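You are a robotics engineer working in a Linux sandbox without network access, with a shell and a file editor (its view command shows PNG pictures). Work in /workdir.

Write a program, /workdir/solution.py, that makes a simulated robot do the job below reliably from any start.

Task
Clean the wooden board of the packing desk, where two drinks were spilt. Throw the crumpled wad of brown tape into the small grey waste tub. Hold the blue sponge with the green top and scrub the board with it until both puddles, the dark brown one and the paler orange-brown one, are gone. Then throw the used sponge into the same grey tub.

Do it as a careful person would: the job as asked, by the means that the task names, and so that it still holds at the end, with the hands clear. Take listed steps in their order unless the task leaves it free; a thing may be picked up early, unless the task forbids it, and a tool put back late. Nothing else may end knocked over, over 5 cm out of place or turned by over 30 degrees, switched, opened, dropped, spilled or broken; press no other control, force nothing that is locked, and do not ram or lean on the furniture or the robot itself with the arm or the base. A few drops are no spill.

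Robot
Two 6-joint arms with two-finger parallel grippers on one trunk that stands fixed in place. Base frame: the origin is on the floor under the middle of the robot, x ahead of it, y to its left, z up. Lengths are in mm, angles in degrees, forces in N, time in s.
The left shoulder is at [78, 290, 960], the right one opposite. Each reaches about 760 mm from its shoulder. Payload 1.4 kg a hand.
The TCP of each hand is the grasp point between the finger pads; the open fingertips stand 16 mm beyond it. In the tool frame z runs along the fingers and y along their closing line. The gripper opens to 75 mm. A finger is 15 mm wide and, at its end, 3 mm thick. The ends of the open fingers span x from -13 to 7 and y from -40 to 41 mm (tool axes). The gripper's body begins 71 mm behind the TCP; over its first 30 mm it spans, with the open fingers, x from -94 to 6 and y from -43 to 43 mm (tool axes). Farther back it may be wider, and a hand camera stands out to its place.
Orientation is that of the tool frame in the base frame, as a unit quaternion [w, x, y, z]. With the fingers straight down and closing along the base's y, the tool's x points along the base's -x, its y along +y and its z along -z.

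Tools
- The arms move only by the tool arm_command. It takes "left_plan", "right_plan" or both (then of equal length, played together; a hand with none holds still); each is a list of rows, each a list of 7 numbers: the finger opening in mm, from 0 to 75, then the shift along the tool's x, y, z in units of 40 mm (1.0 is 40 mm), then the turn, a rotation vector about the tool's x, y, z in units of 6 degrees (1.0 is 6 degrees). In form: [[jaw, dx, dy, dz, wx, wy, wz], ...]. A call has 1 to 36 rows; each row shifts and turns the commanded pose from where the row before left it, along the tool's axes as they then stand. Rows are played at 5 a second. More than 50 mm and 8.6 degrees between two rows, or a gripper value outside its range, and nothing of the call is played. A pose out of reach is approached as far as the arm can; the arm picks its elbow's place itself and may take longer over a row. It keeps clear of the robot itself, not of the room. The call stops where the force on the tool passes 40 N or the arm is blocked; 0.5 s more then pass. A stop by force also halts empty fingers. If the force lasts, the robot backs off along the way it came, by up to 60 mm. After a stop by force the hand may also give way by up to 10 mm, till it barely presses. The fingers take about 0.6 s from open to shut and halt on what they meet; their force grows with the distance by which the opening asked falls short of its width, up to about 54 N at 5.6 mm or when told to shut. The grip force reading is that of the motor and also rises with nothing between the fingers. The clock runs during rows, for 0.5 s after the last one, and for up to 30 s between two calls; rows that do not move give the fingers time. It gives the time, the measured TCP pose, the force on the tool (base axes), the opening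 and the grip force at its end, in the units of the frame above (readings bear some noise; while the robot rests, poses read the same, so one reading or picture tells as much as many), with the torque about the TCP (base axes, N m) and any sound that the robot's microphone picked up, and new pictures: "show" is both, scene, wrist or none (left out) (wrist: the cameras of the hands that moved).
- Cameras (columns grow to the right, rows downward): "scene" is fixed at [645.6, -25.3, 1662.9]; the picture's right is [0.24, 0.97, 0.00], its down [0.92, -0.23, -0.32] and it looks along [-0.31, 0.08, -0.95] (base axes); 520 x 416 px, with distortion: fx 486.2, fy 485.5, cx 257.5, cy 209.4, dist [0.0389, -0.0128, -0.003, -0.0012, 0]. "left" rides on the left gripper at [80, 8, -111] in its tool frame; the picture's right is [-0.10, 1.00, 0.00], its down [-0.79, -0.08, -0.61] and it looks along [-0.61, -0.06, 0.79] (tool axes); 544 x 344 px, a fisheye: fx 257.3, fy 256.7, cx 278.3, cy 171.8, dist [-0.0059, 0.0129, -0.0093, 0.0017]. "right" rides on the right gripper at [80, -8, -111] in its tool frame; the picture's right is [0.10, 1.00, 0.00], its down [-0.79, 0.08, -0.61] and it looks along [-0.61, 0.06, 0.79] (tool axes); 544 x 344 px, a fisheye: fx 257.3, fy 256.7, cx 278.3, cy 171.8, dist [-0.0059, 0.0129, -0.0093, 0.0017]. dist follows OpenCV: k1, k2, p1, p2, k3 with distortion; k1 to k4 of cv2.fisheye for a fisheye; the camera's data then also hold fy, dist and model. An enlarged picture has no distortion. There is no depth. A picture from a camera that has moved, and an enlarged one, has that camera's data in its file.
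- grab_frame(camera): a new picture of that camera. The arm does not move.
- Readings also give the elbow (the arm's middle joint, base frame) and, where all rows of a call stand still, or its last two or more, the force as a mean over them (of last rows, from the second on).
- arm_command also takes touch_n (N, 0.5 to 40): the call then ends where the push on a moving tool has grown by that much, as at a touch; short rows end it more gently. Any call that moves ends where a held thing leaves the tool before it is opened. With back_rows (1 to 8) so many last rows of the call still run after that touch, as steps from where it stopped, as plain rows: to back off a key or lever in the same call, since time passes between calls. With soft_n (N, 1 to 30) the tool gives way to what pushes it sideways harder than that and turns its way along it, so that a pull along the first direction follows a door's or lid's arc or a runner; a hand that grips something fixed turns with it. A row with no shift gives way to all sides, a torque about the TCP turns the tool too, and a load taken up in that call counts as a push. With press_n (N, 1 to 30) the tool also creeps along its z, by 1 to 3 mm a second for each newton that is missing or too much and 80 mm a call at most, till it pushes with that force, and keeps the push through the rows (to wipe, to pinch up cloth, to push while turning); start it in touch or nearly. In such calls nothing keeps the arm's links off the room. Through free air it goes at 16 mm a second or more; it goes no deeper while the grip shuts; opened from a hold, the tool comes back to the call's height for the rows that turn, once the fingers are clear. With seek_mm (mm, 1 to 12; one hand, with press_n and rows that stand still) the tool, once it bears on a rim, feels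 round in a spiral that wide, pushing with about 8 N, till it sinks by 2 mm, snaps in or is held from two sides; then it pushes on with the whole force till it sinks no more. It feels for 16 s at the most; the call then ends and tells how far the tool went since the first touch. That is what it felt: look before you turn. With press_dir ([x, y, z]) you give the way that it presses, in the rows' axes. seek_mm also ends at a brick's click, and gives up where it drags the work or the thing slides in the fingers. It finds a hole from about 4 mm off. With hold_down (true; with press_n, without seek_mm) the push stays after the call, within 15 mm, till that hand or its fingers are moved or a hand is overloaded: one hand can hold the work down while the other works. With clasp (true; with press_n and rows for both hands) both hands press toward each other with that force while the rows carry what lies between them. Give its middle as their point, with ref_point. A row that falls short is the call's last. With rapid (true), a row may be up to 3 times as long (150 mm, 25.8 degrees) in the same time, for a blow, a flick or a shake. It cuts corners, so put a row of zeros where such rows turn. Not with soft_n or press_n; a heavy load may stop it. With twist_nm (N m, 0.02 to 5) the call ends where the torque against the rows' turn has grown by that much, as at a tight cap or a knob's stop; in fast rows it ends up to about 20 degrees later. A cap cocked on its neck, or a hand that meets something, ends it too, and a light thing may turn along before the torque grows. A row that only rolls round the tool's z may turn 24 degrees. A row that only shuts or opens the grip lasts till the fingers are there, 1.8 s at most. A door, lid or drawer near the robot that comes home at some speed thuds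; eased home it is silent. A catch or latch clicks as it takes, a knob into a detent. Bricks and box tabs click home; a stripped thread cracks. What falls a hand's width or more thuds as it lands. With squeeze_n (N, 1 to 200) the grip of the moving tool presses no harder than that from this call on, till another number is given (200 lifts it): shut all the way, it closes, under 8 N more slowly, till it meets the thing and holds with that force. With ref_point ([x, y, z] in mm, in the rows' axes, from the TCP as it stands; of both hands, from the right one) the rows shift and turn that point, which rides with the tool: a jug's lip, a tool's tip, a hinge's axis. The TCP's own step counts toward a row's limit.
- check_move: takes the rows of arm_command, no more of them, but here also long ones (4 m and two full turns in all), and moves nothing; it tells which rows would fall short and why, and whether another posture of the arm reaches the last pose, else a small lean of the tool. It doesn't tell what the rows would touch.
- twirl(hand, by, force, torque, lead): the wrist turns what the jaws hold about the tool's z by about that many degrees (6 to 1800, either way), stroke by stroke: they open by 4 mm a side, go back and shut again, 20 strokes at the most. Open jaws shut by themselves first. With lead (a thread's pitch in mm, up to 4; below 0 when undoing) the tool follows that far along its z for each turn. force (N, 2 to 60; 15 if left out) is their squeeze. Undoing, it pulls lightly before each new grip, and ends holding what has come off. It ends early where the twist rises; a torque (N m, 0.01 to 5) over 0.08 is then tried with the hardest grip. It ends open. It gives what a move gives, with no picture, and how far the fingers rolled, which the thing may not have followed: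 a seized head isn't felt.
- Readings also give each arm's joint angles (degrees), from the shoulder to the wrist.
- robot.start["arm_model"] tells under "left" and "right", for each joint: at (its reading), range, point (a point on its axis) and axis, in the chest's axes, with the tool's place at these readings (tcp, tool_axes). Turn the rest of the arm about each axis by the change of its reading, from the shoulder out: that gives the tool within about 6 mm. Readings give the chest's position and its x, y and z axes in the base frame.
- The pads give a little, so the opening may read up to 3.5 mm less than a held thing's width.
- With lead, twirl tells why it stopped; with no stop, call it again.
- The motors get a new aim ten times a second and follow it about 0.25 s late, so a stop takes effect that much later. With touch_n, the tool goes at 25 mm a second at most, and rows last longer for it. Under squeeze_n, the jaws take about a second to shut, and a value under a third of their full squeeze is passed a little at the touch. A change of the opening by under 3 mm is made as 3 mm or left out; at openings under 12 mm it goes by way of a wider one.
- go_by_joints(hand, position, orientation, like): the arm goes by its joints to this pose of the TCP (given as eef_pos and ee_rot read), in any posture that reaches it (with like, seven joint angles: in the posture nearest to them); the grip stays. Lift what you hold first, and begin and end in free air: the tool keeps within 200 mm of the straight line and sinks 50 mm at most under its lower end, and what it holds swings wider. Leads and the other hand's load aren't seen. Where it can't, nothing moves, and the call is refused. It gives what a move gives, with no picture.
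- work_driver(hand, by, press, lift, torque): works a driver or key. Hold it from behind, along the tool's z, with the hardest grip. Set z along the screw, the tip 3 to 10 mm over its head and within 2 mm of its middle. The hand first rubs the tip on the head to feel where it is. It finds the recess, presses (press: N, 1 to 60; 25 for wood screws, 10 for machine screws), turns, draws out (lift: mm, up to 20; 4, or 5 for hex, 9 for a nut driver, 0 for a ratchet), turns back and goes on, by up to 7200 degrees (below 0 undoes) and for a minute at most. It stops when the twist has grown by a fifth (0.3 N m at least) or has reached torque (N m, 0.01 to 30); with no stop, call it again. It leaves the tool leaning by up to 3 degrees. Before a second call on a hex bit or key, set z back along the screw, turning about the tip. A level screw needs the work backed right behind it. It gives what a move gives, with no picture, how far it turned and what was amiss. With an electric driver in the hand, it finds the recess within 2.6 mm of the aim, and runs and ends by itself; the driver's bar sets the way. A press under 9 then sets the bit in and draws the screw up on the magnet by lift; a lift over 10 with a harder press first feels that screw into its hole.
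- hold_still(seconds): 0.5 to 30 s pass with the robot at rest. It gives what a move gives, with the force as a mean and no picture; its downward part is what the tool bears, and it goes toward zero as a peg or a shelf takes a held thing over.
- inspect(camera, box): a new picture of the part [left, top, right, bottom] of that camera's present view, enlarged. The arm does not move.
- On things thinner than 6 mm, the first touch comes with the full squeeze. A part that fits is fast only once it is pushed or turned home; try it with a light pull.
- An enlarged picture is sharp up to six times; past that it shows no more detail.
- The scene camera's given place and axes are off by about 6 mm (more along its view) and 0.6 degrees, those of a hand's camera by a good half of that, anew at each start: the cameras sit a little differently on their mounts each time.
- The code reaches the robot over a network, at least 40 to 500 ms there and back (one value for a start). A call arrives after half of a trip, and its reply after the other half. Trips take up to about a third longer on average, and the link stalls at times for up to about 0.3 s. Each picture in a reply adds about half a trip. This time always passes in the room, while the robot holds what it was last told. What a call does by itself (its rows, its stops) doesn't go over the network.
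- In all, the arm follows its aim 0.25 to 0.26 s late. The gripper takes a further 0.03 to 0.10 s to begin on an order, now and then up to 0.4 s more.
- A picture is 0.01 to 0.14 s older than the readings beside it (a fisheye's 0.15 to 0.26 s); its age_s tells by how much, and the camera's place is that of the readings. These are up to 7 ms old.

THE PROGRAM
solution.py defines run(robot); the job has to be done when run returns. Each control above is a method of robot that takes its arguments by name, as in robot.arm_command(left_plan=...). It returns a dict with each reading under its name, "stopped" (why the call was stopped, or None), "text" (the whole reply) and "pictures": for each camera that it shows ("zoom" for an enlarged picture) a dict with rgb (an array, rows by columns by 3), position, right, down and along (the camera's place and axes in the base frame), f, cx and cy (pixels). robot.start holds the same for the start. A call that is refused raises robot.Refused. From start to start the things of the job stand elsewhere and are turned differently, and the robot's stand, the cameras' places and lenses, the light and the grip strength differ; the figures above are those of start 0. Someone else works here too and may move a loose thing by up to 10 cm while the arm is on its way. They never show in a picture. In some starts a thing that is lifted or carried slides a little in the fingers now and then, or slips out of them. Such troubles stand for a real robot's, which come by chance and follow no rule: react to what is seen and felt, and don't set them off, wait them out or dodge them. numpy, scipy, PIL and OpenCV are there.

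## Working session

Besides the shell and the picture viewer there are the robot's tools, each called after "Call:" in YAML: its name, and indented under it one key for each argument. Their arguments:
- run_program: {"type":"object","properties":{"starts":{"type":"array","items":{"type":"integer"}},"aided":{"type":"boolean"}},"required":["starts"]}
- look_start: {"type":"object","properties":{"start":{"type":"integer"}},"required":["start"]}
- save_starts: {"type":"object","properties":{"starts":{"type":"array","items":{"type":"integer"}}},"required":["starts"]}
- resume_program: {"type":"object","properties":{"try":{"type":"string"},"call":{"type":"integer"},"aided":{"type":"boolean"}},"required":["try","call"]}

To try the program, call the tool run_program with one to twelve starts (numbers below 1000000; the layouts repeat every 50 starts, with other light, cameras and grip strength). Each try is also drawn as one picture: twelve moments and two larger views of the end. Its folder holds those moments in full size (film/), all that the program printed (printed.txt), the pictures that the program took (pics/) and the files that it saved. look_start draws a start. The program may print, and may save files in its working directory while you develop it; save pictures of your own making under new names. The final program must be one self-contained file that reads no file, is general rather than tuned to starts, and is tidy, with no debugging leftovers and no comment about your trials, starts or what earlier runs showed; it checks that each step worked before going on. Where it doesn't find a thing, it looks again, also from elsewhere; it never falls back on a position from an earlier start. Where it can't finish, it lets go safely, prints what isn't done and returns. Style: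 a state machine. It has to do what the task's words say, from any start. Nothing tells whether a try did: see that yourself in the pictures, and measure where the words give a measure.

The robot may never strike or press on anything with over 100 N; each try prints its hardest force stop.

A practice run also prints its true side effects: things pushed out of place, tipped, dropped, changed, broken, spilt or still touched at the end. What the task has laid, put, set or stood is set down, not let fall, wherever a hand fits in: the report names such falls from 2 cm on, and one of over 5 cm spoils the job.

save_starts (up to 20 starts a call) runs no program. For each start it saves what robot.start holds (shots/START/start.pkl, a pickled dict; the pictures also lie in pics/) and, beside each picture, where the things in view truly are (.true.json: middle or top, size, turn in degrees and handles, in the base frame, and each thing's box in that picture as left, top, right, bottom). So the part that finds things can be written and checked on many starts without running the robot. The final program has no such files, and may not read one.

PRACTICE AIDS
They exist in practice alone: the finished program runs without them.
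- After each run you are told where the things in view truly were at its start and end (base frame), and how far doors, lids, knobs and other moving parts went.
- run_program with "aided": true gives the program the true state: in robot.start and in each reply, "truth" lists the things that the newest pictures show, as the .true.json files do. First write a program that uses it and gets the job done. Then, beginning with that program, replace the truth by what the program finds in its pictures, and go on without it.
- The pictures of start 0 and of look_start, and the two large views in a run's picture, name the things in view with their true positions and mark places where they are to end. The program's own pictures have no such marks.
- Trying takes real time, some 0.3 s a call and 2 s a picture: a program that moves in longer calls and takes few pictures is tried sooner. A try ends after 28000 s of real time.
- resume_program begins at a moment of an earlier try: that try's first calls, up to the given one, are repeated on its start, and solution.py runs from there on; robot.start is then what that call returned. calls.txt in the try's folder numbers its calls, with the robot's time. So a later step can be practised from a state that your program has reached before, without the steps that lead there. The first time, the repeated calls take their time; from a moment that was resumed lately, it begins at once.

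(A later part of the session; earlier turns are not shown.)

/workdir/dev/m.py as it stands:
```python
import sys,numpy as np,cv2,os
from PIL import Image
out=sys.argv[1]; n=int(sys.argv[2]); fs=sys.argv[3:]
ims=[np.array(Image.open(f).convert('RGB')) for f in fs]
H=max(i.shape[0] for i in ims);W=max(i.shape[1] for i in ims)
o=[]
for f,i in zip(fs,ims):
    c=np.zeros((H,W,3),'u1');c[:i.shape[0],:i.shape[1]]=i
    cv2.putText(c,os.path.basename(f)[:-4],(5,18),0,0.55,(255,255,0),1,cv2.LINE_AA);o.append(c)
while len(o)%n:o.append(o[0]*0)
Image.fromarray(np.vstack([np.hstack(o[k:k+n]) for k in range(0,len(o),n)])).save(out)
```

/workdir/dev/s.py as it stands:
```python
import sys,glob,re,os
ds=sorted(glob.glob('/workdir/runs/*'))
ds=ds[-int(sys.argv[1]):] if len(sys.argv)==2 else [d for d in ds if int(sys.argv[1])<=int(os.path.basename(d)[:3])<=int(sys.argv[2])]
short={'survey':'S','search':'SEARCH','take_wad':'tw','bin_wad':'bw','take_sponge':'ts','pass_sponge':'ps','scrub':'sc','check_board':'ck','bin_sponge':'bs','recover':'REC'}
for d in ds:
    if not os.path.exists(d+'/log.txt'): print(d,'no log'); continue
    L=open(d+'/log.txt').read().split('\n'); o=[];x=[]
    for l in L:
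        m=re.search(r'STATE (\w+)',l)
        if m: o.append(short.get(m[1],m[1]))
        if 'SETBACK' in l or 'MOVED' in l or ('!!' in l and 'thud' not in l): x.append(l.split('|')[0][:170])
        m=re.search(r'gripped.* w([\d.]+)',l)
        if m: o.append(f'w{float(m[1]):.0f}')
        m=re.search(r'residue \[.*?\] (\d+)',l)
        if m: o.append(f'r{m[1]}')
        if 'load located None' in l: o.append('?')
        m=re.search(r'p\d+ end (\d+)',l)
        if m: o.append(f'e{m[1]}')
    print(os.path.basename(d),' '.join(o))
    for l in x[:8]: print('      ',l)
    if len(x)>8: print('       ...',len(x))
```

Call:
run_program:
  starts: [0,1,2,3,5,6,21,24]
  aided: true

```text
start 0: the program ran to its end; ended at 395 s after 217 calls; force stops 0; side effects: none; picture: runs/018_start0/film.png
truly, at the start (base frame, mm): tape wad middle [454.0, -75.0, 760.0], turned 140.0 degrees; desk waste tub middle [542.0, -17.0, 780.0], turned -50.0 degrees; sponge middle [402.0, 207.0, 766.0]; near dust flap of the y-series carton middle [312.0, 419.0, 867.0], turned to 142.0 degrees (shut 0.0, open 150.0); y-series carton tuck flap middle [436.0, 452.0, 957.0], turned to 18.0 degrees (shut 4.0, open 90.0); y-series carton lid middle [437.0, 451.0, 904.0], turned to 100.0 degrees (shut 0.0, open 175.0); lot k pouch middle [493.0, 385.0, 772.0]; lot k pouch middle [492.0, 384.0, 763.0]; lot k pouch middle [490.0, 382.0, 754.0]; protective film middle [597.0, 278.0, 756.0], its own corners [[516.0, 239.0, 756.0], [568.0, 194.0, 756.0], [672.0, 313.0, 756.0], [619.0, 358.0, 756.0]], 100% lying open; filmed phone screen middle [594.0, 276.0, 754.0], turned -41.0 degrees; tuck-top y-series carton middle [396.0, 495.0, 801.0], turned -47.0 degrees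; bare phone screen middle [655.0, 210.0, 754.0], turned -48.0 degrees; silicone work mat middle [668.0, 216.0, 751.0], turned -44.0 degrees
truly, at the end (base frame, mm): tape wad middle [593.0, -3.0, 762.0], turned -32.0 degrees; desk waste tub middle [542.0, -17.0, 780.0], turned -50.0 degrees; sponge middle [535.0, -14.0, 778.0]; near dust flap of the y-series carton middle [312.0, 419.0, 867.0], turned to 142.0 degrees (shut 0.0, open 150.0); y-series carton tuck flap middle [436.0, 452.0, 957.0], turned to 18.0 degrees (shut 4.0, open 90.0); y-series carton lid middle [437.0, 451.0, 904.0], turned to 100.0 degrees (shut 0.0, open 175.0); tuck-top y-series carton middle [396.0, 495.0, 801.0], turned -47.0 degrees; lot k pouch middle [493.0, 385.0, 772.0]; ink pad middle [247.0, 559.0, 756.0], turned -45.0 degrees; lot k pouch middle [492.0, 384.0, 763.0]; lot k pouch middle [490.0, 382.0, 754.0]; rubber stamp middle [311.0, 622.0, 789.0], turned -45.0 degrees; protective film middle [597.0, 278.0, 756.0], its own corners [[516.0, 239.0, 756.0], [568.0, 194.0, 756.0], [672.0, 313.0, 756.0], [619.0, 358.0, 756.0]], 100% lying open; filmed phone screen middle [594.0, 276.0, 754.0], turned -41.0 degrees
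truly, parts that move: near dust flap of the y-series carton turns from 0 (shut) to 150 (open) degrees: 142 at the start, 142 to 142 on the way, 142 at the end; y-series carton tuck flap turns from 4 (shut) to 90 (open) degrees: 18 at the start, 18 to 18 on the way, 18 at the end; y-series carton lid turns from 0 (shut) to 175 (open) degrees: 100 at the start, 100 to 100 on the way, 100 at the end; far dust flap of the y-series carton turns from 0 (shut) to 150 (open) degrees: 142 at the start, 142 to 142 on the way, 142 at the end; tester switch turns from -12 (shut) to 12 (open) degrees: -12 at the start, -12 to -12 on the way, -12 at the end
bin_wad: the right hand is empty
bin_wad: the right hand is empty
Done.

start 1: the program ran to its end; ended at 382 s after 283 calls; force stops 0; side effects: none; picture: runs/018_start1/film.png
truly, at the start (base frame, mm): tape wad middle [428.0, -73.0, 760.0], turned -166.0 degrees; desk waste tub middle [550.0, -21.0, 780.0], turned 51.0 degrees; sponge middle [415.0, 148.0, 766.0]; near dust flap of the y-series carton middle [277.0, 383.0, 867.0], turned to 142.0 degrees (shut 0.0, open 150.0); y-series carton tuck flap middle [401.0, 417.0, 957.0], turned to 18.0 degrees (shut 4.0, open 90.0); y-series carton lid middle [402.0, 415.0, 904.0], turned to 100.0 degrees (shut 0.0, open 175.0); lot k pouch middle [458.0, 350.0, 772.0]; lot k pouch middle [457.0, 349.0, 763.0]; lot k pouch middle [455.0, 347.0, 754.0]; protective film middle [561.0, 243.0, 756.0], its own corners [[481.0, 204.0, 756.0], [533.0, 158.0, 756.0], [636.0, 277.0, 756.0], [584.0, 323.0, 756.0]], 100% lying open; filmed phone screen middle [559.0, 240.0, 754.0], turned -41.0 degrees; bare phone screen middle [620.0, 175.0, 754.0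], turned -48.0 degrees
truly, at the end (base frame, mm): tape wad middle [552.0, 7.0, 764.0], turned -152.0 degrees; desk waste tub middle [552.0, -21.0, 780.0], turned 55.0 degrees; sponge middle [559.0, -15.0, 782.0]; y-series carton tuck flap middle [401.0, 417.0, 957.0], turned to 18.0 degrees (shut 4.0, open 90.0); near dust flap of the y-series carton middle [277.0, 383.0, 867.0], turned to 142.0 degrees (shut 0.0, open 150.0); y-series carton lid middle [402.0, 415.0, 904.0], turned to 100.0 degrees (shut 0.0, open 175.0); tuck-top y-series carton middle [361.0, 460.0, 801.0], turned -47.0 degrees; far dust flap of the y-series carton middle [443.0, 537.0, 867.0], turned to 142.0 degrees (shut 0.0, open 150.0); lot k pouch middle [458.0, 350.0, 772.0]; lot k pouch middle [457.0, 349.0, 763.0]; ink pad middle [212.0, 523.0, 756.0], turned -45.0 degrees; lot k pouch middle [455.0, 347.0, 754.0]; rubber stamp middle [276.0, 587.0, 789.0], turned -45.0 degrees; batch card middle [361.0, 672.0, 750.0], turned -45.0 degrees; protective film middle [561.0, 243.0, 756.0], its own corners [[481.0, 204.0, 756.0], [533.0, 158.0, 756.0], [636.0, 277.0, 756.0], [584.0, 323.0, 756.0]], 100% lying open; filmed phone screen middle [559.0, 240.0, 754.0], turned -41.0 degrees
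truly, parts that move: near dust flap of the y-series carton turns from 0 (shut) to 150 (open) degrees: 142 at the start, 142 to 142 on the way, 142 at the end; y-series carton tuck flap turns from 4 (shut) to 90 (open) degrees: 18 at the start, 18 to 18 on the way, 18 at the end; y-series carton lid turns from 0 (shut) to 175 (open) degrees: 100 at the start, 100 to 100 on the way, 100 at the end; far dust flap of the y-series carton turns from 0 (shut) to 150 (open) degrees: 142 at the start, 142 to 142 on the way, 142 at the end; tester switch turns from -12 (shut) to 12 (open) degrees: -12 at the start, -12 to -12 on the way, -12 at the end; contact bar turns from 0 (shut) to 110 (open) degrees: 110 at the start, 110 to 110 on the way, 110 at the end
take_wad: the fingers do not get round the wad
take_wad: the fingers do not get round the wad
take_wad: the fingers do not get round the wad
take_wad: the fingers do not get round the wad
take_wad: the fingers do not get round the wad
Done.

start 2: the program ran to its end; ended at 400 s after 178 calls; force stops 0; side effects: carton near flap was changed; picture: runs/018_start2/film.png
truly, at the start (base frame, mm): tape wad middle [427.0, -9.0, 760.0], turned 114.0 degrees; desk waste tub middle [546.0, 55.0, 780.0], turned -54.0 degrees; sponge middle [467.0, 169.0, 766.0]; near dust flap of the y-series carton middle [277.0, 454.0, 867.0], turned to 142.0 degrees (shut 0.0, open 150.0); y-series carton tuck flap middle [401.0, 487.0, 957.0], turned to 18.0 degrees (shut 4.0, open 90.0); y-series carton lid middle [402.0, 486.0, 904.0], turned to 100.0 degrees (shut 0.0, open 175.0); lot k pouch middle [458.0, 420.0, 772.0]; lot k pouch middle [457.0, 420.0, 763.0]; protective film middle [561.0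, 313.0, 756.0], its own corners [[481.0, 274.0, 756.0], [533.0, 229.0, 756.0], [636.0, 348.0, 756.0], [584.0, 393.0, 756.0]], 100% lying open; filmed phone screen middle [559.0, 311.0, 754.0], turned -41.0 degrees; lot k pouch middle [455.0, 417.0, 754.0]; bare phone screen middle [620.0, 245.0, 754.0], turned -48.0 degrees; silicone work mat middle [633.0, 251.0, 751.0], turned -44.0 degrees; tuck-top y-series carton middle [361.0, 530.0, 801.0], turned -47.0 degrees
truly, at the end (base frame, mm): tape wad middle [587.0, 84.0, 762.0], turned -40.0 degrees; desk waste tub middle [546.0, 56.0, 780.0], turned -53.0 degrees; sponge middle [545.0, 57.0, 779.0]; near dust flap of the y-series carton middle [279.0, 456.0, 861.0], turned to 160.6 degrees (shut 0.0, open 150.0); y-series carton lid middle [406.0, 490.0, 904.0], turned to 100.0 degrees (shut 0.0, open 175.0); tuck-top y-series carton middle [365.0, 535.0, 801.0], turned -47.0 degrees; lot k pouch middle [458.0, 420.0, 772.0]; lot k pouch middle [457.0, 420.0, 763.0]; lot k pouch middle [455.0, 417.0, 754.0]; ink pad middle [212.0, 594.0, 756.0], turned -45.0 degrees; rubber stamp middle [276.0, 658.0, 789.0], turned -45.0 degrees; protective film middle [561.0, 313.0, 756.0], its own corners [[481.0, 274.0, 756.0], [533.0, 229.0, 756.0], [636.0, 348.0, 756.0], [584.0, 393.0, 756.0]], 100% lying open; filmed phone screen middle [559.0, 311.0, 754.0], turned -41.0 degrees
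truly, parts that move: near dust flap of the y-series carton turns from 0 (shut) to 150 (open) degrees: 142 at the start, 142 to 160.6 on the way, 160.6 at the end; y-series carton tuck flap turns from 4 (shut) to 90 (open) degrees: 18 at the start, 18 to 18 on the way, 18 at the end; y-series carton lid turns from 0 (shut) to 175 (open) degrees: 100 at the start, 100 to 100 on the way, 100 at the end; far dust flap of the y-series carton turns from 0 (shut) to 150 (open) degrees: 142 at the start, 142 to 142 on the way, 142 at the end; tester switch turns from -12 (shut) to 12 (open) degrees: -12 at the start, -12 to -12 on the way, -12 at the end; contact bar turns from 0 (shut) to 110 (open) degrees: 110 at the start, 110 to 110 on the way, 110 at the end; test key slides from 0 (shut) to 2 (open) mm: -0 at the start, -0 to -0 on the way, -0 at the end
pass_sponge: the fingers missed the sponge
pass_sponge: the fingers missed the sponge
Done.

start 3: the program ran to its end; ended at 487 s after 215 calls; force stops 0; side effects: none; picture: runs/018_start3/film.png
truly, at the start (base frame, mm): tape wad middle [403.0, -13.0, 760.0], turned 153.0 degrees; desk waste tub middle [547.0, 78.0, 780.0], turned -54.0 degrees; sponge middle [436.0, 158.0, 766.0]; near dust flap of the y-series carton middle [277.0, 454.0, 867.0], turned to 142.0 degrees (shut 0.0, open 150.0); y-series carton tuck flap middle [401.0, 487.0, 957.0], turned to 18.0 degrees (shut 4.0, open 90.0); y-series carton lid middle [402.0, 486.0, 904.0], turned to 100.0 degrees (shut 0.0, open 175.0); lot k pouch middle [458.0, 420.0, 772.0]; lot k pouch middle [457.0, 420.0, 763.0]; lot k pouch middle [455.0, 417.0, 754.0]; protective film middle [561.0, 313.0, 756.0], its own corners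 [[481.0, 274.0, 756.0], [533.0, 229.0, 756.0], [636.0, 348.0, 756.0], [584.0, 393.0, 756.0]], 100% lying open; filmed phone screen middle [559.0, 311.0, 754.0], turned -41.0 degrees; tuck-top y-series carton middle [361.0, 530.0, 801.0], turned -47.0 degrees; bare phone screen middle [620.0, 245.0, 754.0], turned -48.0 degrees; silicone work mat middle [633.0, 251.0, 751.0], turned -44.0 degrees
truly, at the end (base frame, mm): tape wad middle [522.0, 56.0, 765.0], turned -146.0 degrees; desk waste tub middle [547.0, 78.0, 780.0], turned -54.0 degrees; sponge middle [559.0, 77.0, 782.0]; y-series carton tuck flap middle [401.0, 487.0, 957.0], turned to 18.0 degrees (shut 4.0, open 90.0); near dust flap of the y-series carton middle [277.0, 454.0, 867.0], turned to 142.0 degrees (shut 0.0, open 150.0); y-series carton lid middle [402.0, 486.0, 904.0], turned to 100.0 degrees (shut 0.0, open 175.0); tuck-top y-series carton middle [361.0, 530.0, 801.0], turned -47.0 degrees; lot k pouch middle [458.0, 420.0, 772.0]; lot k pouch middle [457.0, 420.0, 763.0]; lot k pouch middle [455.0, 417.0, 754.0]; ink pad middle [212.0, 594.0, 756.0], turned -45.0 degrees; protective film middle [561.0, 313.0, 756.0], its own corners [[481.0, 274.0, 756.0], [533.0, 229.0, 756.0], [636.0, 348.0, 756.0], [584.0, 393.0, 756.0]], 100% lying open; filmed phone screen middle [559.0, 311.0, 754.0], turned -41.0 degrees; bare phone screen middle [620.0, 245.0, 754.0], turned -48.0 degrees
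truly, parts that move: near dust flap of the y-series carton turns from 0 (shut) to 150 (open) degrees: 142 at the start, 142 to 142 on the way, 142 at the end; y-series carton tuck flap turns from 4 (shut) to 90 (open) degrees: 18 at the start, 18 to 18 on the way, 18 at the end; y-series carton lid turns from 0 (shut) to 175 (open) degrees: 100 at the start, 100 to 100 on the way, 100 at the end; far dust flap of the y-series carton turns from 0 (shut) to 150 (open) degrees: 142 at the start, 142 to 142 on the way, 142 at the end; contact bar turns from 0 (shut) to 110 (open) degrees: 110 at the start, 110 to 110 on the way, 110 at the end; tester switch turns from -12 (shut) to 12 (open) degrees: -12 at the start, -12 to -12 on the way, -12 at the end
pass_sponge: the left hand is empty
Not done: the board is not clean

start 5: the program ran to its end; ended at 250 s after 131 calls; force stops 0; side effects: none; picture: runs/018_start5/film.png
truly, at the start (base frame, mm): tape wad middle [475.0, -103.0, 760.0], turned -40.0 degrees; desk waste tub middle [570.0, -20.0, 780.0], turned -45.0 degrees; sponge middle [404.0, 152.0, 766.0]; near dust flap of the y-series carton middle [277.0, 383.0, 867.0], turned to 142.0 degrees (shut 0.0, open 150.0); y-series carton tuck flap middle [400.0, 417.0, 957.0], turned to 18.0 degrees (shut 4.0, open 90.0); y-series carton lid middle [402.0, 416.0, 904.0], turned to 100.0 degrees (shut 0.0, open 175.0); lot k pouch middle [457.0, 350.0, 772.0]; lot k pouch middle [456.0, 349.0, 763.0]; lot k pouch middle [455.0, 347.0, 754.0]; protective film middle [561.0, 243.0, 756.0], its own corners [[481.0, 204.0, 756.0], [533.0, 158.0, 756.0], [636.0, 277.0, 756.0], [584.0, 323.0, 756.0]], 100% lying open; filmed phone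 screen middle [559.0, 241.0, 754.0], turned -41.0 degrees; tuck-top y-series carton middle [360.0, 460.0, 801.0], turned -47.0 degrees; bare phone screen middle [620.0, 175.0, 754.0], turned -48.0 degrees; silicone work mat middle [633.0, 181.0, 751.0], turned -44.0 degrees; far dust flap of the y-series carton middle [442.0, 538.0, 867.0], turned to 142.0 degrees (shut 0.0, open 150.0)
truly, at the end (base frame, mm): tape wad middle [618.0, -10.0, 764.0], turned 6.0 degrees; desk waste tub middle [570.0, -20.0, 780.0], turned -45.0 degrees; sponge middle [291.0, 215.0, 766.0]; y-series carton tuck flap middle [400.0, 417.0, 957.0], turned to 18.0 degrees (shut 4.0, open 90.0); y-series carton lid middle [402.0, 416.0, 904.0], turned to 100.0 degrees (shut 0.0, open 175.0); near dust flap of the y-series carton middle [277.0, 383.0, 867.0], turned to 142.0 degrees (shut 0.0, open 150.0); far dust flap of the y-series carton middle [442.0, 538.0, 867.0], turned to 142.0 degrees (shut 0.0, open 150.0); tuck-top y-series carton middle [360.0, 460.0, 801.0], turned -47.0 degrees; lot k pouch middle [457.0, 350.0, 772.0]; lot k pouch middle [456.0, 349.0, 763.0]; ink pad middle [212.0, 523.0, 756.0], turned -45.0 degrees; lot k pouch middle [455.0, 347.0, 754.0]; rubber stamp middle [276.0, 587.0, 789.0], turned -45.0 degrees; batch card middle [360.0, 672.0, 750.0], turned -45.0 degrees; protective film middle [561.0, 243.0, 756.0], its own corners [[481.0, 204.0, 756.0], [533.0, 158.0, 756.0], [636.0, 277.0, 756.0], [584.0, 323.0, 756.0]], 100% lying open; filmed phone screen middle [559.0, 241.0, 754.0], turned -41.0 degrees
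truly, parts that move: near dust flap of the y-series carton turns from 0 (shut) to 150 (open) degrees: 142 at the start, 142 to 142 on the way, 142 at the end; y-series carton tuck flap turns from 4 (shut) to 90 (open) degrees: 18 at the start, 18 to 18 on the way, 18 at the end; y-series carton lid turns from 0 (shut) to 175 (open) degrees: 100 at the start, 100 to 100 on the way, 100 at the end; far dust flap of the y-series carton turns from 0 (shut) to 150 (open) degrees: 142 at the start, 142 to 142 on the way, 142 at the end; contact bar turns from 0 (shut) to 110 (open) degrees: 110 at the start, 110 to 110 on the way, 110 at the end
pass_sponge: the fingers missed the sponge
pass_sponge: the fingers missed the sponge
pass_sponge: the fingers missed the sponge
pass_sponge: the fingers missed the sponge
pass_sponge: the fingers missed the sponge
Not done: the board is not clean; the sponge is not in the tub

start 6: the program ran to its end; ended at 132 s after 82 calls; force stops 0; side effects: none; picture: runs/018_start6/film.png
truly, at the start (base frame, mm): tape wad middle [554.0, -142.0, 760.0], turned -9.0 degrees; desk waste tub middle [652.0, -3.0, 780.0], turned 46.0 degrees; sponge middle [452.0, 213.0, 766.0]; near dust flap of the y-series carton middle [348.0, 383.0, 867.0], turned to 142.0 degrees (shut 0.0, open 150.0); y-series carton tuck flap middle [471.0, 417.0, 957.0], turned to 18.0 degrees (shut 4.0, open 90.0); y-series carton lid middle [473.0, 415.0, 904.0], turned to 100.0 degrees (shut 0.0, open 175.0); lot k pouch middle [528.0, 350.0, 772.0]; lot k pouch middle [527.0, 349.0, 763.0]; lot k pouch middle [526.0, 347.0, 754.0]; tuck-top y-series carton middle [431.0, 460.0, 801.0], turned -47.0 degrees; protective film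 middle [632.0, 243.0, 756.0], its own corners [[552.0, 204.0, 756.0], [604.0, 158.0, 756.0], [707.0, 277.0, 756.0], [655.0, 323.0, 756.0]], 100% lying open; filmed phone screen middle [629.0, 240.0, 754.0], turned -41.0 degrees
truly, at the end (base frame, mm): tape wad middle [554.0, -144.0, 760.0], turned -6.0 degrees; desk waste tub middle [652.0, -3.0, 780.0], turned 46.0 degrees; sponge middle [452.0, 213.0, 766.0]; near dust flap of the y-series carton middle [348.0, 383.0, 867.0], turned to 142.0 degrees (shut 0.0, open 150.0); y-series carton tuck flap middle [471.0, 417.0, 957.0], turned to 18.0 degrees (shut 4.0, open 90.0); y-series carton lid middle [473.0, 415.0, 904.0], turned to 100.0 degrees (shut 0.0, open 175.0); tuck-top y-series carton middle [431.0, 460.0, 801.0], turned -47.0 degrees; ink pad middle [283.0, 523.0, 756.0], turned -45.0 degrees; far dust flap of the y-series carton middle [513.0, 537.0, 867.0], turned to 142.0 degrees (shut 0.0, open 150.0); rubber stamp middle [346.0, 587.0, 789.0], turned -45.0 degrees; lot k pouch middle [528.0, 350.0, 772.0]; lot k pouch middle [527.0, 349.0, 763.0]; lot k pouch middle [526.0, 347.0, 754.0]; batch card middle [431.0, 672.0, 750.0], turned -45.0 degrees
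truly, parts that move: near dust flap of the y-series carton turns from 0 (shut) to 150 (open) degrees: 142 at the start, 142 to 142 on the way, 142 at the end; y-series carton tuck flap turns from 4 (shut) to 90 (open) degrees: 18 at the start, 18 to 18 on the way, 18 at the end; y-series carton lid turns from 0 (shut) to 175 (open) degrees: 100 at the start, 100 to 100 on the way, 100 at the end; far dust flap of the y-series carton turns from 0 (shut) to 150 (open) degrees: 142 at the start, 142 to 142 on the way, 142 at the end; contact bar turns from 0 (shut) to 110 (open) degrees: 110 at the start, 110 to 110 on the way, 110 at the end
Not done: the wad is not in the tub; the board is not clean; the sponge is not in the tub

start 21: the program ran to its end; ended at 341 s after 156 calls; force stops 0; side effects: none; picture: runs/018_start21/film.png
truly, at the start (base frame, mm): tape wad middle [428.0, 96.0, 760.0], turned -146.0 degrees; desk waste tub middle [485.0, 38.0, 780.0], turned 135.0 degrees; sponge middle [368.0, 172.0, 766.0]; near dust flap of the y-series carton middle [242.0, 419.0, 867.0], turned to 142.0 degrees (shut 0.0, open 150.0); y-series carton tuck flap middle [365.0, 452.0, 957.0], turned to 18.0 degrees (shut 4.0, open 90.0); y-series carton lid middle [366.0, 451.0, 904.0], turned to 100.0 degrees (shut 0.0, open 175.0); protective film middle [526.0, 278.0, 756.0], its own corners [[445.0, 239.0, 756.0], [498.0, 194.0, 756.0], [601.0, 313.0, 756.0], [549.0, 358.0, 756.0]], 100% lying open; filmed phone screen middle [523.0, 276.0, 754.0], turned -41.0 degrees; lot k pouch middle [422.0, 385.0, 772.0]; lot k pouch middle [421.0, 384.0, 763.0]; lot k pouch middle [419.0, 382.0, 754.0]; bare phone screen middle [585.0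, 210.0, 754.0], turned -48.0 degrees; silicone work mat middle [597.0, 216.0, 751.0], turned -44.0 degrees; tuck-top y-series carton middle [325.0, 495.0, 801.0], turned -47.0 degrees; lot h pouch middle [664.0, 144.0, 756.0]
truly, at the end (base frame, mm): tape wad middle [529.0, -1.0, 762.0], turned -127.0 degrees; desk waste tub middle [502.0, 21.0, 780.0], turned 141.0 degrees; sponge middle [500.0, 25.0, 777.0]; y-series carton tuck flap middle [365.0, 452.0, 957.0], turned to 18.0 degrees (shut 4.0, open 90.0); y-series carton lid middle [366.0, 451.0, 904.0], turned to 100.0 degrees (shut 0.0, open 175.0); near dust flap of the y-series carton middle [242.0, 419.0, 867.0], turned to 142.0 degrees (shut 0.0, open 150.0); far dust flap of the y-series carton middle [407.0, 573.0, 867.0], turned to 142.0 degrees (shut 0.0, open 150.0); tuck-top y-series carton middle [325.0, 495.0, 801.0], turned -47.0 degrees; lot k pouch middle [422.0, 385.0, 772.0]; lot k pouch middle [421.0, 384.0, 763.0]; lot k pouch middle [419.0, 382.0, 754.0]; ink pad middle [177.0, 559.0, 756.0], turned -45.0 degrees; rubber stamp middle [240.0, 622.0, 789.0], turned -45.0 degrees; protective film middle [526.0, 278.0, 756.0], its own corners [[445.0, 239.0, 756.0], [498.0, 194.0, 756.0], [601.0, 313.0, 756.0], [549.0, 358.0, 756.0]], 100% lying open; filmed phone screen middle [523.0, 276.0, 754.0], turned -41.0 degrees; kitchen scale tare button middle [593.0, 530.0, 769.0], slid to -0.0 (shut 0.0, open 2.0)
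truly, parts that move: near dust flap of the y-series carton turns from 0 (shut) to 150 (open) degrees: 142 at the start, 142 to 142 on the way, 142 at the end; y-series carton tuck flap turns from 4 (shut) to 90 (open) degrees: 18 at the start, 18 to 18 on the way, 18 at the end; y-series carton lid turns from 0 (shut) to 175 (open) degrees: 100 at the start, 100 to 100 on the way, 100 at the end; far dust flap of the y-series carton turns from 0 (shut) to 150 (open) degrees: 142 at the start, 142 to 142 on the way, 142 at the end; kitchen scale tare button slides from 0 (shut) to 2 (open) mm: -0 at the start, -0 to -0 on the way, -0 at the end; tester switch turns from -12 (shut) to 12 (open) degrees: -12 at the start, -12 to -12 on the way, -12 at the end; contact bar turns from 0 (shut) to 110 (open) degrees: 110 at the start, 110 to 110 on the way, 110 at the end
take_wad: the wad is not between the fingers
take_wad: the wad is not between the fingers
Done.

start 24: the program ran to its end; ended at 505 s after 297 calls; force stops 0; side effects: none; picture: runs/018_start24/film.png
truly, at the start (base frame, mm): tape wad middle [559.0, -62.0, 760.0], turned 129.0 degrees; desk waste tub middle [673.0, 13.0, 780.0], turned -41.0 degrees; sponge middle [591.0, 122.0, 766.0]; near dust flap of the y-series carton middle [383.0, 419.0, 867.0], turned to 142.0 degrees (shut 0.0, open 150.0); y-series carton tuck flap middle [507.0, 452.0, 957.0], turned to 18.0 degrees (shut 4.0, open 90.0); y-series carton lid middle [508.0, 451.0, 904.0], turned to 100.0 degrees (shut 0.0, open 175.0); lot k pouch middle [563.0, 385.0, 772.0]; lot k pouch middle [562.0, 384.0, 763.0]; lot k pouch middle [561.0, 382.0, 754.0]; tuck-top y-series carton middle [466.0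, 495.0, 801.0], turned -47.0 degrees
truly, at the end (base frame, mm): tape wad middle [655.0, 26.0, 765.0], turned 154.0 degrees; desk waste tub middle [673.0, 13.0, 780.0], turned -41.0 degrees; sponge middle [678.0, 4.0, 783.0]; near dust flap of the y-series carton middle [383.0, 419.0, 867.0], turned to 142.0 degrees (shut 0.0, open 150.0); y-series carton lid middle [508.0, 451.0, 904.0], turned to 100.0 degrees (shut 0.0, open 175.0); tuck-top y-series carton middle [466.0, 495.0, 801.0], turned -47.0 degrees; lot k pouch middle [563.0, 385.0, 772.0]; lot k pouch middle [562.0, 384.0, 763.0]; lot k pouch middle [561.0, 382.0, 754.0]
truly, parts that move: near dust flap of the y-series carton turns from 0 (shut) to 150 (open) degrees: 142 at the start, 142 to 142 on the way, 142 at the end; y-series carton tuck flap turns from 4 (shut) to 90 (open) degrees: 18 at the start, 18 to 18 on the way, 18 at the end; y-series carton lid turns from 0 (shut) to 175 (open) degrees: 100 at the start, 100 to 100 on the way, 100 at the end; far dust flap of the y-series carton turns from 0 (shut) to 150 (open) degrees: 142 at the start, 142 to 142 on the way, 142 at the end; contact bar turns from 0 (shut) to 110 (open) degrees: 110 at the start, 110 to 110 on the way, 110 at the end; tester switch turns from -12 (shut) to 12 (open) degrees: -12 at the start, -12 to -12 on the way, -12 at the end; test key slides from 0 (shut) to 2 (open) mm: -0 at the start, -0 to -0 on the way, -0 at the end
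take_wad: the fingers do not get round the wad
take_wad: the fingers do not get round the wad
take_wad: the fingers do not get round the wad
take_wad: the fingers do not get round the wad
take_wad: the fingers do not get round the wad
pass_sponge: the left hand is empty
Done.
```

```bash
cd /workdir && python3 dev/s.py 8
```

```text
018_start0 S tw w39 bw REC S tw w35 bw REC S tw w31 bw S ts ps w29 S ts w31 sc sc ck r0 r251 sc ck r0 r0 bs S e0 e0
       #37 t52 p8 SETBACK the right hand is empty 
       #58 t89 p13 SETBACK the right hand is empty 
018_start1 S tw REC S tw REC S tw REC S tw REC S tw REC S tw w25 bw S ts w31 sc sc ? ck r0 r0 bs S e0 e0
       #31 t37 p8 SETBACK the fingers do not get round the wad 
       #65 t75 p16 SETBACK the fingers do not get round the wad 
       #100 t115 p24 SETBACK the fingers do not get round the wad 
       #135 t154 p32 SETBACK the fingers do not get round the wad 
       #170 t193 p40 SETBACK the fingers do not get round the wad 
         !! 232 right hand out of reach, approached as far as the arm can: row 7 (row 7: the arm would meet the robot's body; short by 8.0 mm and 0.0 degrees)
         !! 267 right hand out of reach, approached as far as the arm can: row 16 (row 16: the arm can't take that pose from this posture; short by 6.0 mm and 3.0 degrees)
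         !! 271 right hand out of reach, approached as far as the arm can: row 3 (row 3: the arm can't take that pose from this posture; short by 10.0 mm and 0.0 degrees)
       ... 9
018_start2 S tw w25 bw S ts ps w27 S ts ps w4 REC S ts ps w0 REC S ts ps w30 S ts w31 sc sc ck r0 r0 bs S e0 e0
         !! 55 left hand out of reach, approached as far as the arm can: row 4 (row 4: the arm would meet the robot's body; short by 7.0 mm and 0.0 degrees)
         !! 56 left hand out of reach, approached as far as the arm can: row 1 (row 1: the arm would meet the robot's body; short by 8.0 mm and 0.0 degrees)
         !! 57 left hand out of reach, approached as far as the arm can: row 1 (row 1: the arm would meet the robot's body; short by 8.0 mm and 0.0 degrees)
       #59 t121 p18 SETBACK the fingers missed the sponge 
         !! 72 left hand out of reach, approached as far as the arm can: row 3 (row 3: the arm would meet the robot's body; short by 7.0 mm and 0.0 degrees)
         !! 73 left hand out of reach, approached as far as the arm can: row 1 (row 1: the arm would meet the robot's body; short by 5.0 mm and 0.0 degrees)
         !! 74 left hand out of reach, approached as far as the arm can: row 1 (row 1: the arm would meet the robot's body; short by 6.0 mm and 0.0 degrees)
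       #76 t158 p23 SETBACK the fingers missed the sponge 
018_start21 S tw REC S tw REC S tw w26 bw S ts w30 sc sc ck r104 r0 sc ck r0 r0 bs S e0 e0
       #13 t25 p4 SETBACK the wad is not between the fingers 
       #29 t55 p8 SETBACK the wad is not between the fingers 
018_start24 S tw REC S tw REC S tw REC S tw REC S tw REC S tw w25 bw S ts ps w17 REC S ts w32 sc sc ck r0 r0 bs S e0 e0
       #33 t47 p8 SETBACK the fingers do not get round the wad 
       #71 t100 p16 SETBACK the fingers do not get round the wad 
       #106 t151 p24 SETBACK the fingers do not get round the wad 
       #144 t204 p32 SETBACK the fingers do not get round the wad 
       #182 t257 p40 SETBACK the fingers do not get round the wad 
       #223 t334 p53 SETBACK the left hand is empty 
018_start3 S tw w25 bw S ts ps w25 REC S ts w31 sc sc ck r125 r52 sc sc ck r0 r39 sc ck r0 r26 sc ck r0 r44 bs S e0 e0
       #37 t69 p13 SETBACK the left hand is empty 
         !! 197 right hand out of reach, approached as far as the arm can: row 5 (row 5: the arm can't take that pose from this posture; short by 9.0 mm and 0.0 degrees)
018_start5 S tw w25 bw S ts ps w30 S ts ps w0 REC S ts ps w0 REC S ts ps w0 REC S ts ps w0 REC S ts ps w0 REC S ts e3783 e2525
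         !! 54 left hand out of reach, approached as far as the arm can: row 2 (row 2: the arm would meet the robot's body; short by 7.0 mm and 0.0 degrees)
         !! 55 left hand out of reach, approached as far as the arm can: row 1 (row 1: the arm would meet the robot's body; short by 6.0 mm and 0.0 degrees)
         !! 56 left hand out of reach, approached as far as the arm can: row 1 (row 1: the arm would meet the robot's body; short by 6.0 mm and 0.0 degrees)
       #58 t111 p18 SETBACK the fingers missed the sponge 
         !! 65 left hand out of reach, approached as far as the arm can: row 13 (row 13: the arm would meet the robot's body; short by 4.0 mm and 0.0 degrees)
         !! 70 left hand out of reach, approached as far as the arm can: row 2 (row 2: the arm would meet the robot's body; short by 7.0 mm and 0.0 degrees)
         !! 71 left hand out of reach, approached as far as the arm can: row 1 (row 1: the arm would meet the robot's body; short by 7.0 mm and 0.0 degrees)
         !! 72 left hand out of reach, approached as far as the arm can: row 1 (row 1: the arm would meet the robot's body; short by 7.0 mm and 0.0 degrees)
       ... 21
018_start6 S tw w25 bw bw bw bw bw bw bw bw e4254 e3821
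       #19 t33 p5 TUB MOVED 
       #26 t44 p7 TUB MOVED 
       #33 t54 p9 TUB MOVED 
       #40 t65 p11 TUB MOVED 
       #46 t75 p13 TUB MOVED 
       #53 t86 p15 TUB MOVED 
       #59 t96 p17 TUB MOVED 
       #66 t106 p19 TUB MOVED 
```

```bash
cd /workdir && for s in 1 24 21; do echo == $s; sed -n 2,19p runs/018_start$s/log.txt | grep -v "^   td" | sed 's/foot/f/g; s/Box//g' | cut -c1-200; done; echo; grep -h "wad at touch\|gripped" runs/018_start0/log.txt | head -6 | cut -c1-200
```

```text
== 1
#3 t6 p1 survey ([543.9 -14.3] yaw -39 f 750.0) ([409.3 150.9] yaw 85 f 750.0) ([425.2 -68. ] yaw 14 f 750.0) <[353.4  21.2] [ 575.3 -163.4]> |r [ 265.9 -438.5  999. ] [-29.7  11.4  -0.3] w74.9 F[-3.6
#3 t6 p1 STATE take_wad 
#5 t11 p2 wad seen ([433.3 -57.8] yaw 16 f 750.0) Pose([425.2 -68.  767.5] [18.4 25.   0. ]) 56.22 |r [395.2 -78.2 865.7] [17.9 24.6  0.2] w56.0 F[-3.  -2.7 -0.4] T:wad[428. -73. 760.]
#7 t14 p3 wad seen ([430.  -62.8] yaw 15 f 750.0) |r [433.6 -56.2 813.4] [18.2 25.5  0.1] w56.0 F[0.3 1.1 1.7] T:wad[428. -73. 760.]
#12 t18 p4 wad at touch ([418.4 -67.8] yaw 20 f 755.3) |r [430.8 -62.2 772.8] [18.2 25.5  0.1] w56.0 F[-3.2 -2.6  7.2] T:wad[428. -73. 760.]
#14 t21 p5 wad seen ([425.4 -63.4] yaw 16 f 755.3) |r [425.5 -64.2 804.6] [18.3 24.3 -0.2] w56.0 F[-0.5  0.5 -2.5] T:wad[428. -73. 760.]
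#21 t27 p6 wad at touch ([418.  -66.9] yaw 20 f 755.1) |r [429.7 -61.8 772.6] [18.2 25.5  0.2] w56.0 F[-1.1 -1.9  7. ] T:wad[428. -73. 760.]
#23 t29 p7 wad seen ([426.6 -64.2] yaw 16 f 755.1) |r [425.2 -65.6 804.2] [18.2 24.3 -0.2] w56.0 F[ 0.  -0.3 -2.5] T:wad[428. -73. 760.]
== 24
#3 t6 p1 survey ([687.3  21. ] yaw 49 f 750.0) ([607.3 132.7] yaw 86 f 750.0) ([574.1 -57.3] yaw -53 f 750.0) <[477.5  60.6] [ 701.3 -126.9]> |r [ 267.3 -438.7  999.1] [-30.3  11.5  -0.2] w75.0 F[-0.9
#3 t6 p1 STATE take_wad 
#5 t13 p2 wad seen ([562.4 -64.2] yaw -52 f 750.0) Pose([574.1 -57.3 766.3] [-48.8  45.    0. ]) 56.20 |l [531.1 -12.9 866.6] [-48.7  44.2   0. ] w56.1 F[-6.3  3.2  1. ] T:wad[559. -62. 760.]
#7 t17 p3 wad seen ([559.6 -67.7] yaw -52 f 750.0) |l [565.1 -64.4 814.4] [-49.   45.4   0.2] w56.1 F[0.7 0.8 2.1] T:wad[559. -62. 760.]
#12 t22 p4 wad at touch ([551.3 -59.6] yaw -52 f 751.6) |l [560.8 -68.  767.9] [-49.   45.5   0.2] w55.8 F[-4.1  3.2  4.5] T:wad[559. -62. 760.]
#14 t25 p5 wad seen ([558.2 -66.9] yaw -51 f 751.6) |l [555.5 -63.9 792.1] [-48.8  43.9  -0.2] w56.1 F[-0.1  0.4 -1.9] T:wad[559. -62. 760.]
#22 t34 p6 wad at touch ([552.  -60.2] yaw -51 f 751.2) |l [562.4 -70.1 767.5] [-48.9  45.6   0.2] w55.8 F[-4.4  2.9  5.5] T:wad[559. -62. 760.]
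#24 t37 p7 wad seen ([558.9 -67.5] yaw -50 f 751.2) |l [557.1 -65.5 792.7] [-48.8  43.9  -0.2] w56.1 F[-0.2  0.  -2.8] T:wad[559. -62. 760.]
== 21
#3 t7 p1 survey ([468.2  52.3] yaw 45 f 750.0) ([349.4 186.3] yaw 31 f 750.0) ([411.3 112.3] yaw 37 f 750.0) <[304.   70.3] [ 528.1 -120.4]> |r [ 267.6 -438.7  999. ] [-30.1  11.8  -0.2] w74.9 F[-3.5 
#3 t7 p1 STATE take_wad 
#5 t14 p2 wad seen ([421.8  93.9] yaw 32 f 750.0) Pose([411.3 112.3 769.8] [ 35.6  45.  -10. ]) 44.02 |r [365.5  75.5 867.5] [34.8 45.  -9.9] w44.1 F[-0.6 -3.2  1.3]
#7 t18 p3 wad seen ([423.2  90.2] yaw 33 f 750.0) |r [422.4  96.3 817.5] [35.1 45.8 -9.7] w44.1 F[0.3 0.7 0.4] T:wad[428.  96. 760.]
#13 t25 p4 wad at touch None |r [425.4  93.4 767.7] [35.1 46.4 -9.5] w44.1 F[-3.6 -2.9  5.5] T:wad[428.  96. 760.]
#13 t25 p4 SETBACK the wad is not between the fingers |r [425.4  93.4 767.7] [35.1 46.4 -9.5] w44.1 F[-3.6 -2.9  5.5] T:wad[428.  96. 760.]
#13 t25 p4 STATE recover 
#16 t31 p4 STATE survey 
#19 t38 p5 survey ([484.   35.7] yaw 50 f 750.0) ([349.5 186.3] yaw 32 f 750.0) ([411.7 111.6] yaw 38 f 750.0) <[304.   70.3] [ 528.1 -120.4]> |r [ 268.  -439.8  999.9] [-30.2  12.3  -0.2] w74.9 F[-2.
#19 t38 p5 STATE take_wad 
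#21 t44 p6 wad seen ([423.   94.6] yaw 34 f 750.0) Pose([411.7 111.6 767.1] [42.5 35.   0. ]) 56.22 |r [381.6  79.2 867.8] [41.7 34.9 -0.2] w55.9 F[-2.5 -4.   0.5] T:wad[428.  96. 760.]
#23 t48 p7 wad seen ([424.9  91.4] yaw 35 f 750.0) |r [424.2  96.9 815.9] [42.2 35.7 -0.2] w55.9 F[1.3 0.  0.9] T:wad[428.  96. 760.]

#15 t22 p4 wad at touch Box([462.2 -85.6] yaw -37 foot 733.3) |r [448.1 -80.3 754.3] [-45.8  25.4  10.5] w43.9 F[-2.9 -1.8  6.6] T:wad[454. -75. 760.]
#24 t31 p6 wad at touch Box([448.3 -77. ] yaw -35 foot 745.5) |r [461.4 -86.1 766.5] [-45.8  25.5  10.5] w44.0 F[-3.5 -0.7  7.3] T:wad[455. -75. 760.]
#34 t42 p8 wad at touch Box([461.5 -84.9] yaw -31 foot 733.6) |r [454.6 -79.2 754.6] [-45.6  25.1  10.5] w43.9 F[-0.6 -1.3  5.8] T:wad[455. -75. 760.]
#36 t49 p8 gripped |r [453.  -80.7 755.8] [-45.7  25.2  10.1] w38.8 F[3.2 1.8 0.1] T:wad[455. -75. 760.]
#54 t75 p13 wad at touch Box([460.4 -87.1] yaw -36 foot 733.3) |r [456.7 -90.5 754.3] [-45.6  25.3  10.4] w43.5 F[-3.1 -1.2  7.1] T:wad[453. -76. 760.]
#56 t82 p13 gripped |r [458.8 -89.9 755.6] [-45.8  25.2  10.8] w35.0 F[ 1.2 -0.1  0.3] T:wad[453. -76. 760.]
```

```bash
cd /workdir && sed -n 4,40p runs/018_start0/log.txt | sed 's/foot/f/g; s/Box//g' | cut -c1-170 | head -34; ls runs/018_start0/pics/*right.png | head -16 | tr '\n' ' '; python3 dev/m.py view/a.png 3 $(ls runs/018_start0/pics/*right.png | sed -n '3,4p;6p;8p') $(ls runs/018_start1/pics/*right.png | sed -n '4p') $(ls runs/018_start24/pics/*left.png | sed -n '4p')  $(ls runs/018_start21/pics/*right.png | sed -n '3,4p;7p')
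```

```text
#5 t12 p2 wad seen ([448.2 -83.1] yaw -36 f 750.0) Pose([443.5 -67.2 771. ] [-45.8  25.   10. ]) 44.12 |r [423.2 -48.2 867.1] [-45.4  24.6   9.9] w44.0 F[-4.2 -3.4  0.4] 
#7 t15 p3 wad seen ([446.6 -81. ] yaw -35 f 750.0) |r [450.5 -81.4 817.7] [-46.   25.3  10.5] w44.0 F[0.4 0.  1.3] T:wad[454. -75. 760.]
   td [447.8 -81.1 774.9] 6.03 6.03 [0.  0.  1.1]
   td [447.9 -80.8 766.7] 5.83 6.03 [0.1 0.4 2.2]
   td [448.  -80.5 758.7] 6.03 6.03 [-2.1 -0.9  2.2]
   td [447.8 -79.8 754.3] 9.63 6.03 [-4.7 -2.9  5.6]
   td [448.  -80.1 754.2] 13.93 6.03 [-3.2 -1.   6.7]
#15 t22 p4 wad at touch ([462.2 -85.6] yaw -37 f 733.3) |r [448.1 -80.3 754.3] [-45.8  25.4  10.5] w43.9 F[-2.9 -1.8  6.6] T:wad[454. -75. 760.]
#17 t25 p5 wad seen ([460.8 -86.4] yaw -34 f 733.3) |r [441.8 -85.2 786. ] [-45.9  25.1   9. ] w44.0 F[ 0.2  0.1 -2. ] T:wad[455. -75. 760.]
   td [461.4 -86.2 766.5] 9.80 6.80 [-1.3  0.1  4.8]
   td [461.4 -86.1 766.4] 14.70 6.80 [-2.7 -1.1  6.3]
#24 t31 p6 wad at touch ([448.3 -77. ] yaw -35 f 745.5) |r [461.4 -86.1 766.5] [-45.8  25.5  10.5] w44.0 F[-3.5 -0.7  7.3] T:wad[455. -75. 760.]
#26 t34 p7 wad seen ([449.6 -81.5] yaw -35 f 745.5) |r [455.9 -90.1 798.4] [-45.9  25.1   9.1] w44.0 F[-0.3  1.1 -1. ] T:wad[455. -75. 760.]
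   td [453.2 -80.5 782.5] 5.80 6.40 [-3.5 -2.   3.1]
   td [454.  -79.7 774.3] 6.20 6.40 [-1.4 -0.4  2.5]
   td [454.3 -79.3 766.5] 6.60 6.40 [ 0.5 -0.3  2.2]
   td [453.6 -79.7 757.1] 5.00 6.40 [1.4 1.1 1.7]
   td [454.6 -79.2 754.5] 11.80 6.40 [-0.8 -1.3  6.3]
#34 t42 p8 wad at touch ([461.5 -84.9] yaw -31 f 733.6) |r [454.6 -79.2 754.6] [-45.6  25.1  10.5] w43.9 F[-0.6 -1.3  5.8] T:wad[455. -75. 760.]
#36 t49 p8 gripped |r [453.  -80.7 755.8] [-45.7  25.2  10.1] w38.8 F[3.2 1.8 0.1] T:wad[455. -75. 760.]
#36 t49 p8 STATE bin_wad 
#36 t49 p8 drop Pose([542.8 -26.7 828.1] [29.3 55.   0. ]) |r [453.  -80.7 755.8] [-45.7  25.2  10.1] w38.8 F[3.2 1.8 0.1] T:wad[455. -75. 760.]
#37 t52 p8 SETBACK the right hand is empty |r [450.  -81.9 851.7] [-45.5  24.9   9.1] w0.0 F[-4.  -3.8 -1.4] T:wad[453. -76. 760.]
#37 t52 p8 STATE recover 
#41 t57 p8 STATE survey 
#43 t60 p9 survey ([531.1  -8. ] yaw 40 f 750.0) ([392.  215.2] yaw -17 f 750.0) ([441.5 -67.2] yaw -43 f 750.0) <[380.9  64.9] [ 602.1 -123.5]> |r [ 268.5 -439.7 1000.5]
#44 t60 p10 in tub False False |r [ 268.5 -439.7 1000.5] [-30.2  12.3  -0.1] w74.8 F[-3.4  1.7 -4.3]
#44 t60 p10 STATE take_wad 
#46 t66 p11 wad seen ([456.8 -92.1] yaw -37 f 733.6) Pose([441.5 -67.2 771. ] [-45.6  25.   10. ]) 44.08 |r [436.5 -65.5 849.7] [-45.4  24.6  10.2] w43.9 F[-3.8 -3.8  0.1
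#48 t69 p12 wad seen ([456.1 -90.1] yaw -37 f 733.6) |r [459.5 -90.8 800.7] [-45.9  25.4  10.4] w43.9 F[0.7 1.1 1.8] T:wad[453. -76. 760.]
   td [456.7 -90.3 757.8] 5.91 6.01 [1.2 0.4 3.3]
   td [456.7 -90.7 754.5] 10.71 6.01 [-1.8 -0.6  4.8]
   td [456.7 -90.5 754.3] 13.81 6.01 [-3.8 -0.8  7.5]
#54 t75 p13 wad at touch ([460.4 -87.1] yaw -36 f 733.3) |r [456.7 -90.5 754.3] [-45.6  25.3  10.4] w43.5 F[-3.1 -1.2  7.1] T:wad[453. -76. 760.]
runs/018_start0/pics/000_right.png runs/018_start0/pics/006_right.png runs/018_start0/pics/009_right.png runs/018_start0/pics/018_right.png runs/018_start0/pics/021_right.png runs/018_start0/pics/029_right.png runs/018_start0/pics/032_right.png runs/018_start0/pics/041_right.png runs/018_start0/pics/056_right.png runs/018_start0/pics/059_right.png runs/018_start0/pics/066_right.png runs/018_start0/pics/082_right.png runs/018_start0/pics/085_right.png runs/018_start0/pics/092_right.png runs/018_start0/pics/140_right.png runs/018_start0/pics/142_right.png 
```

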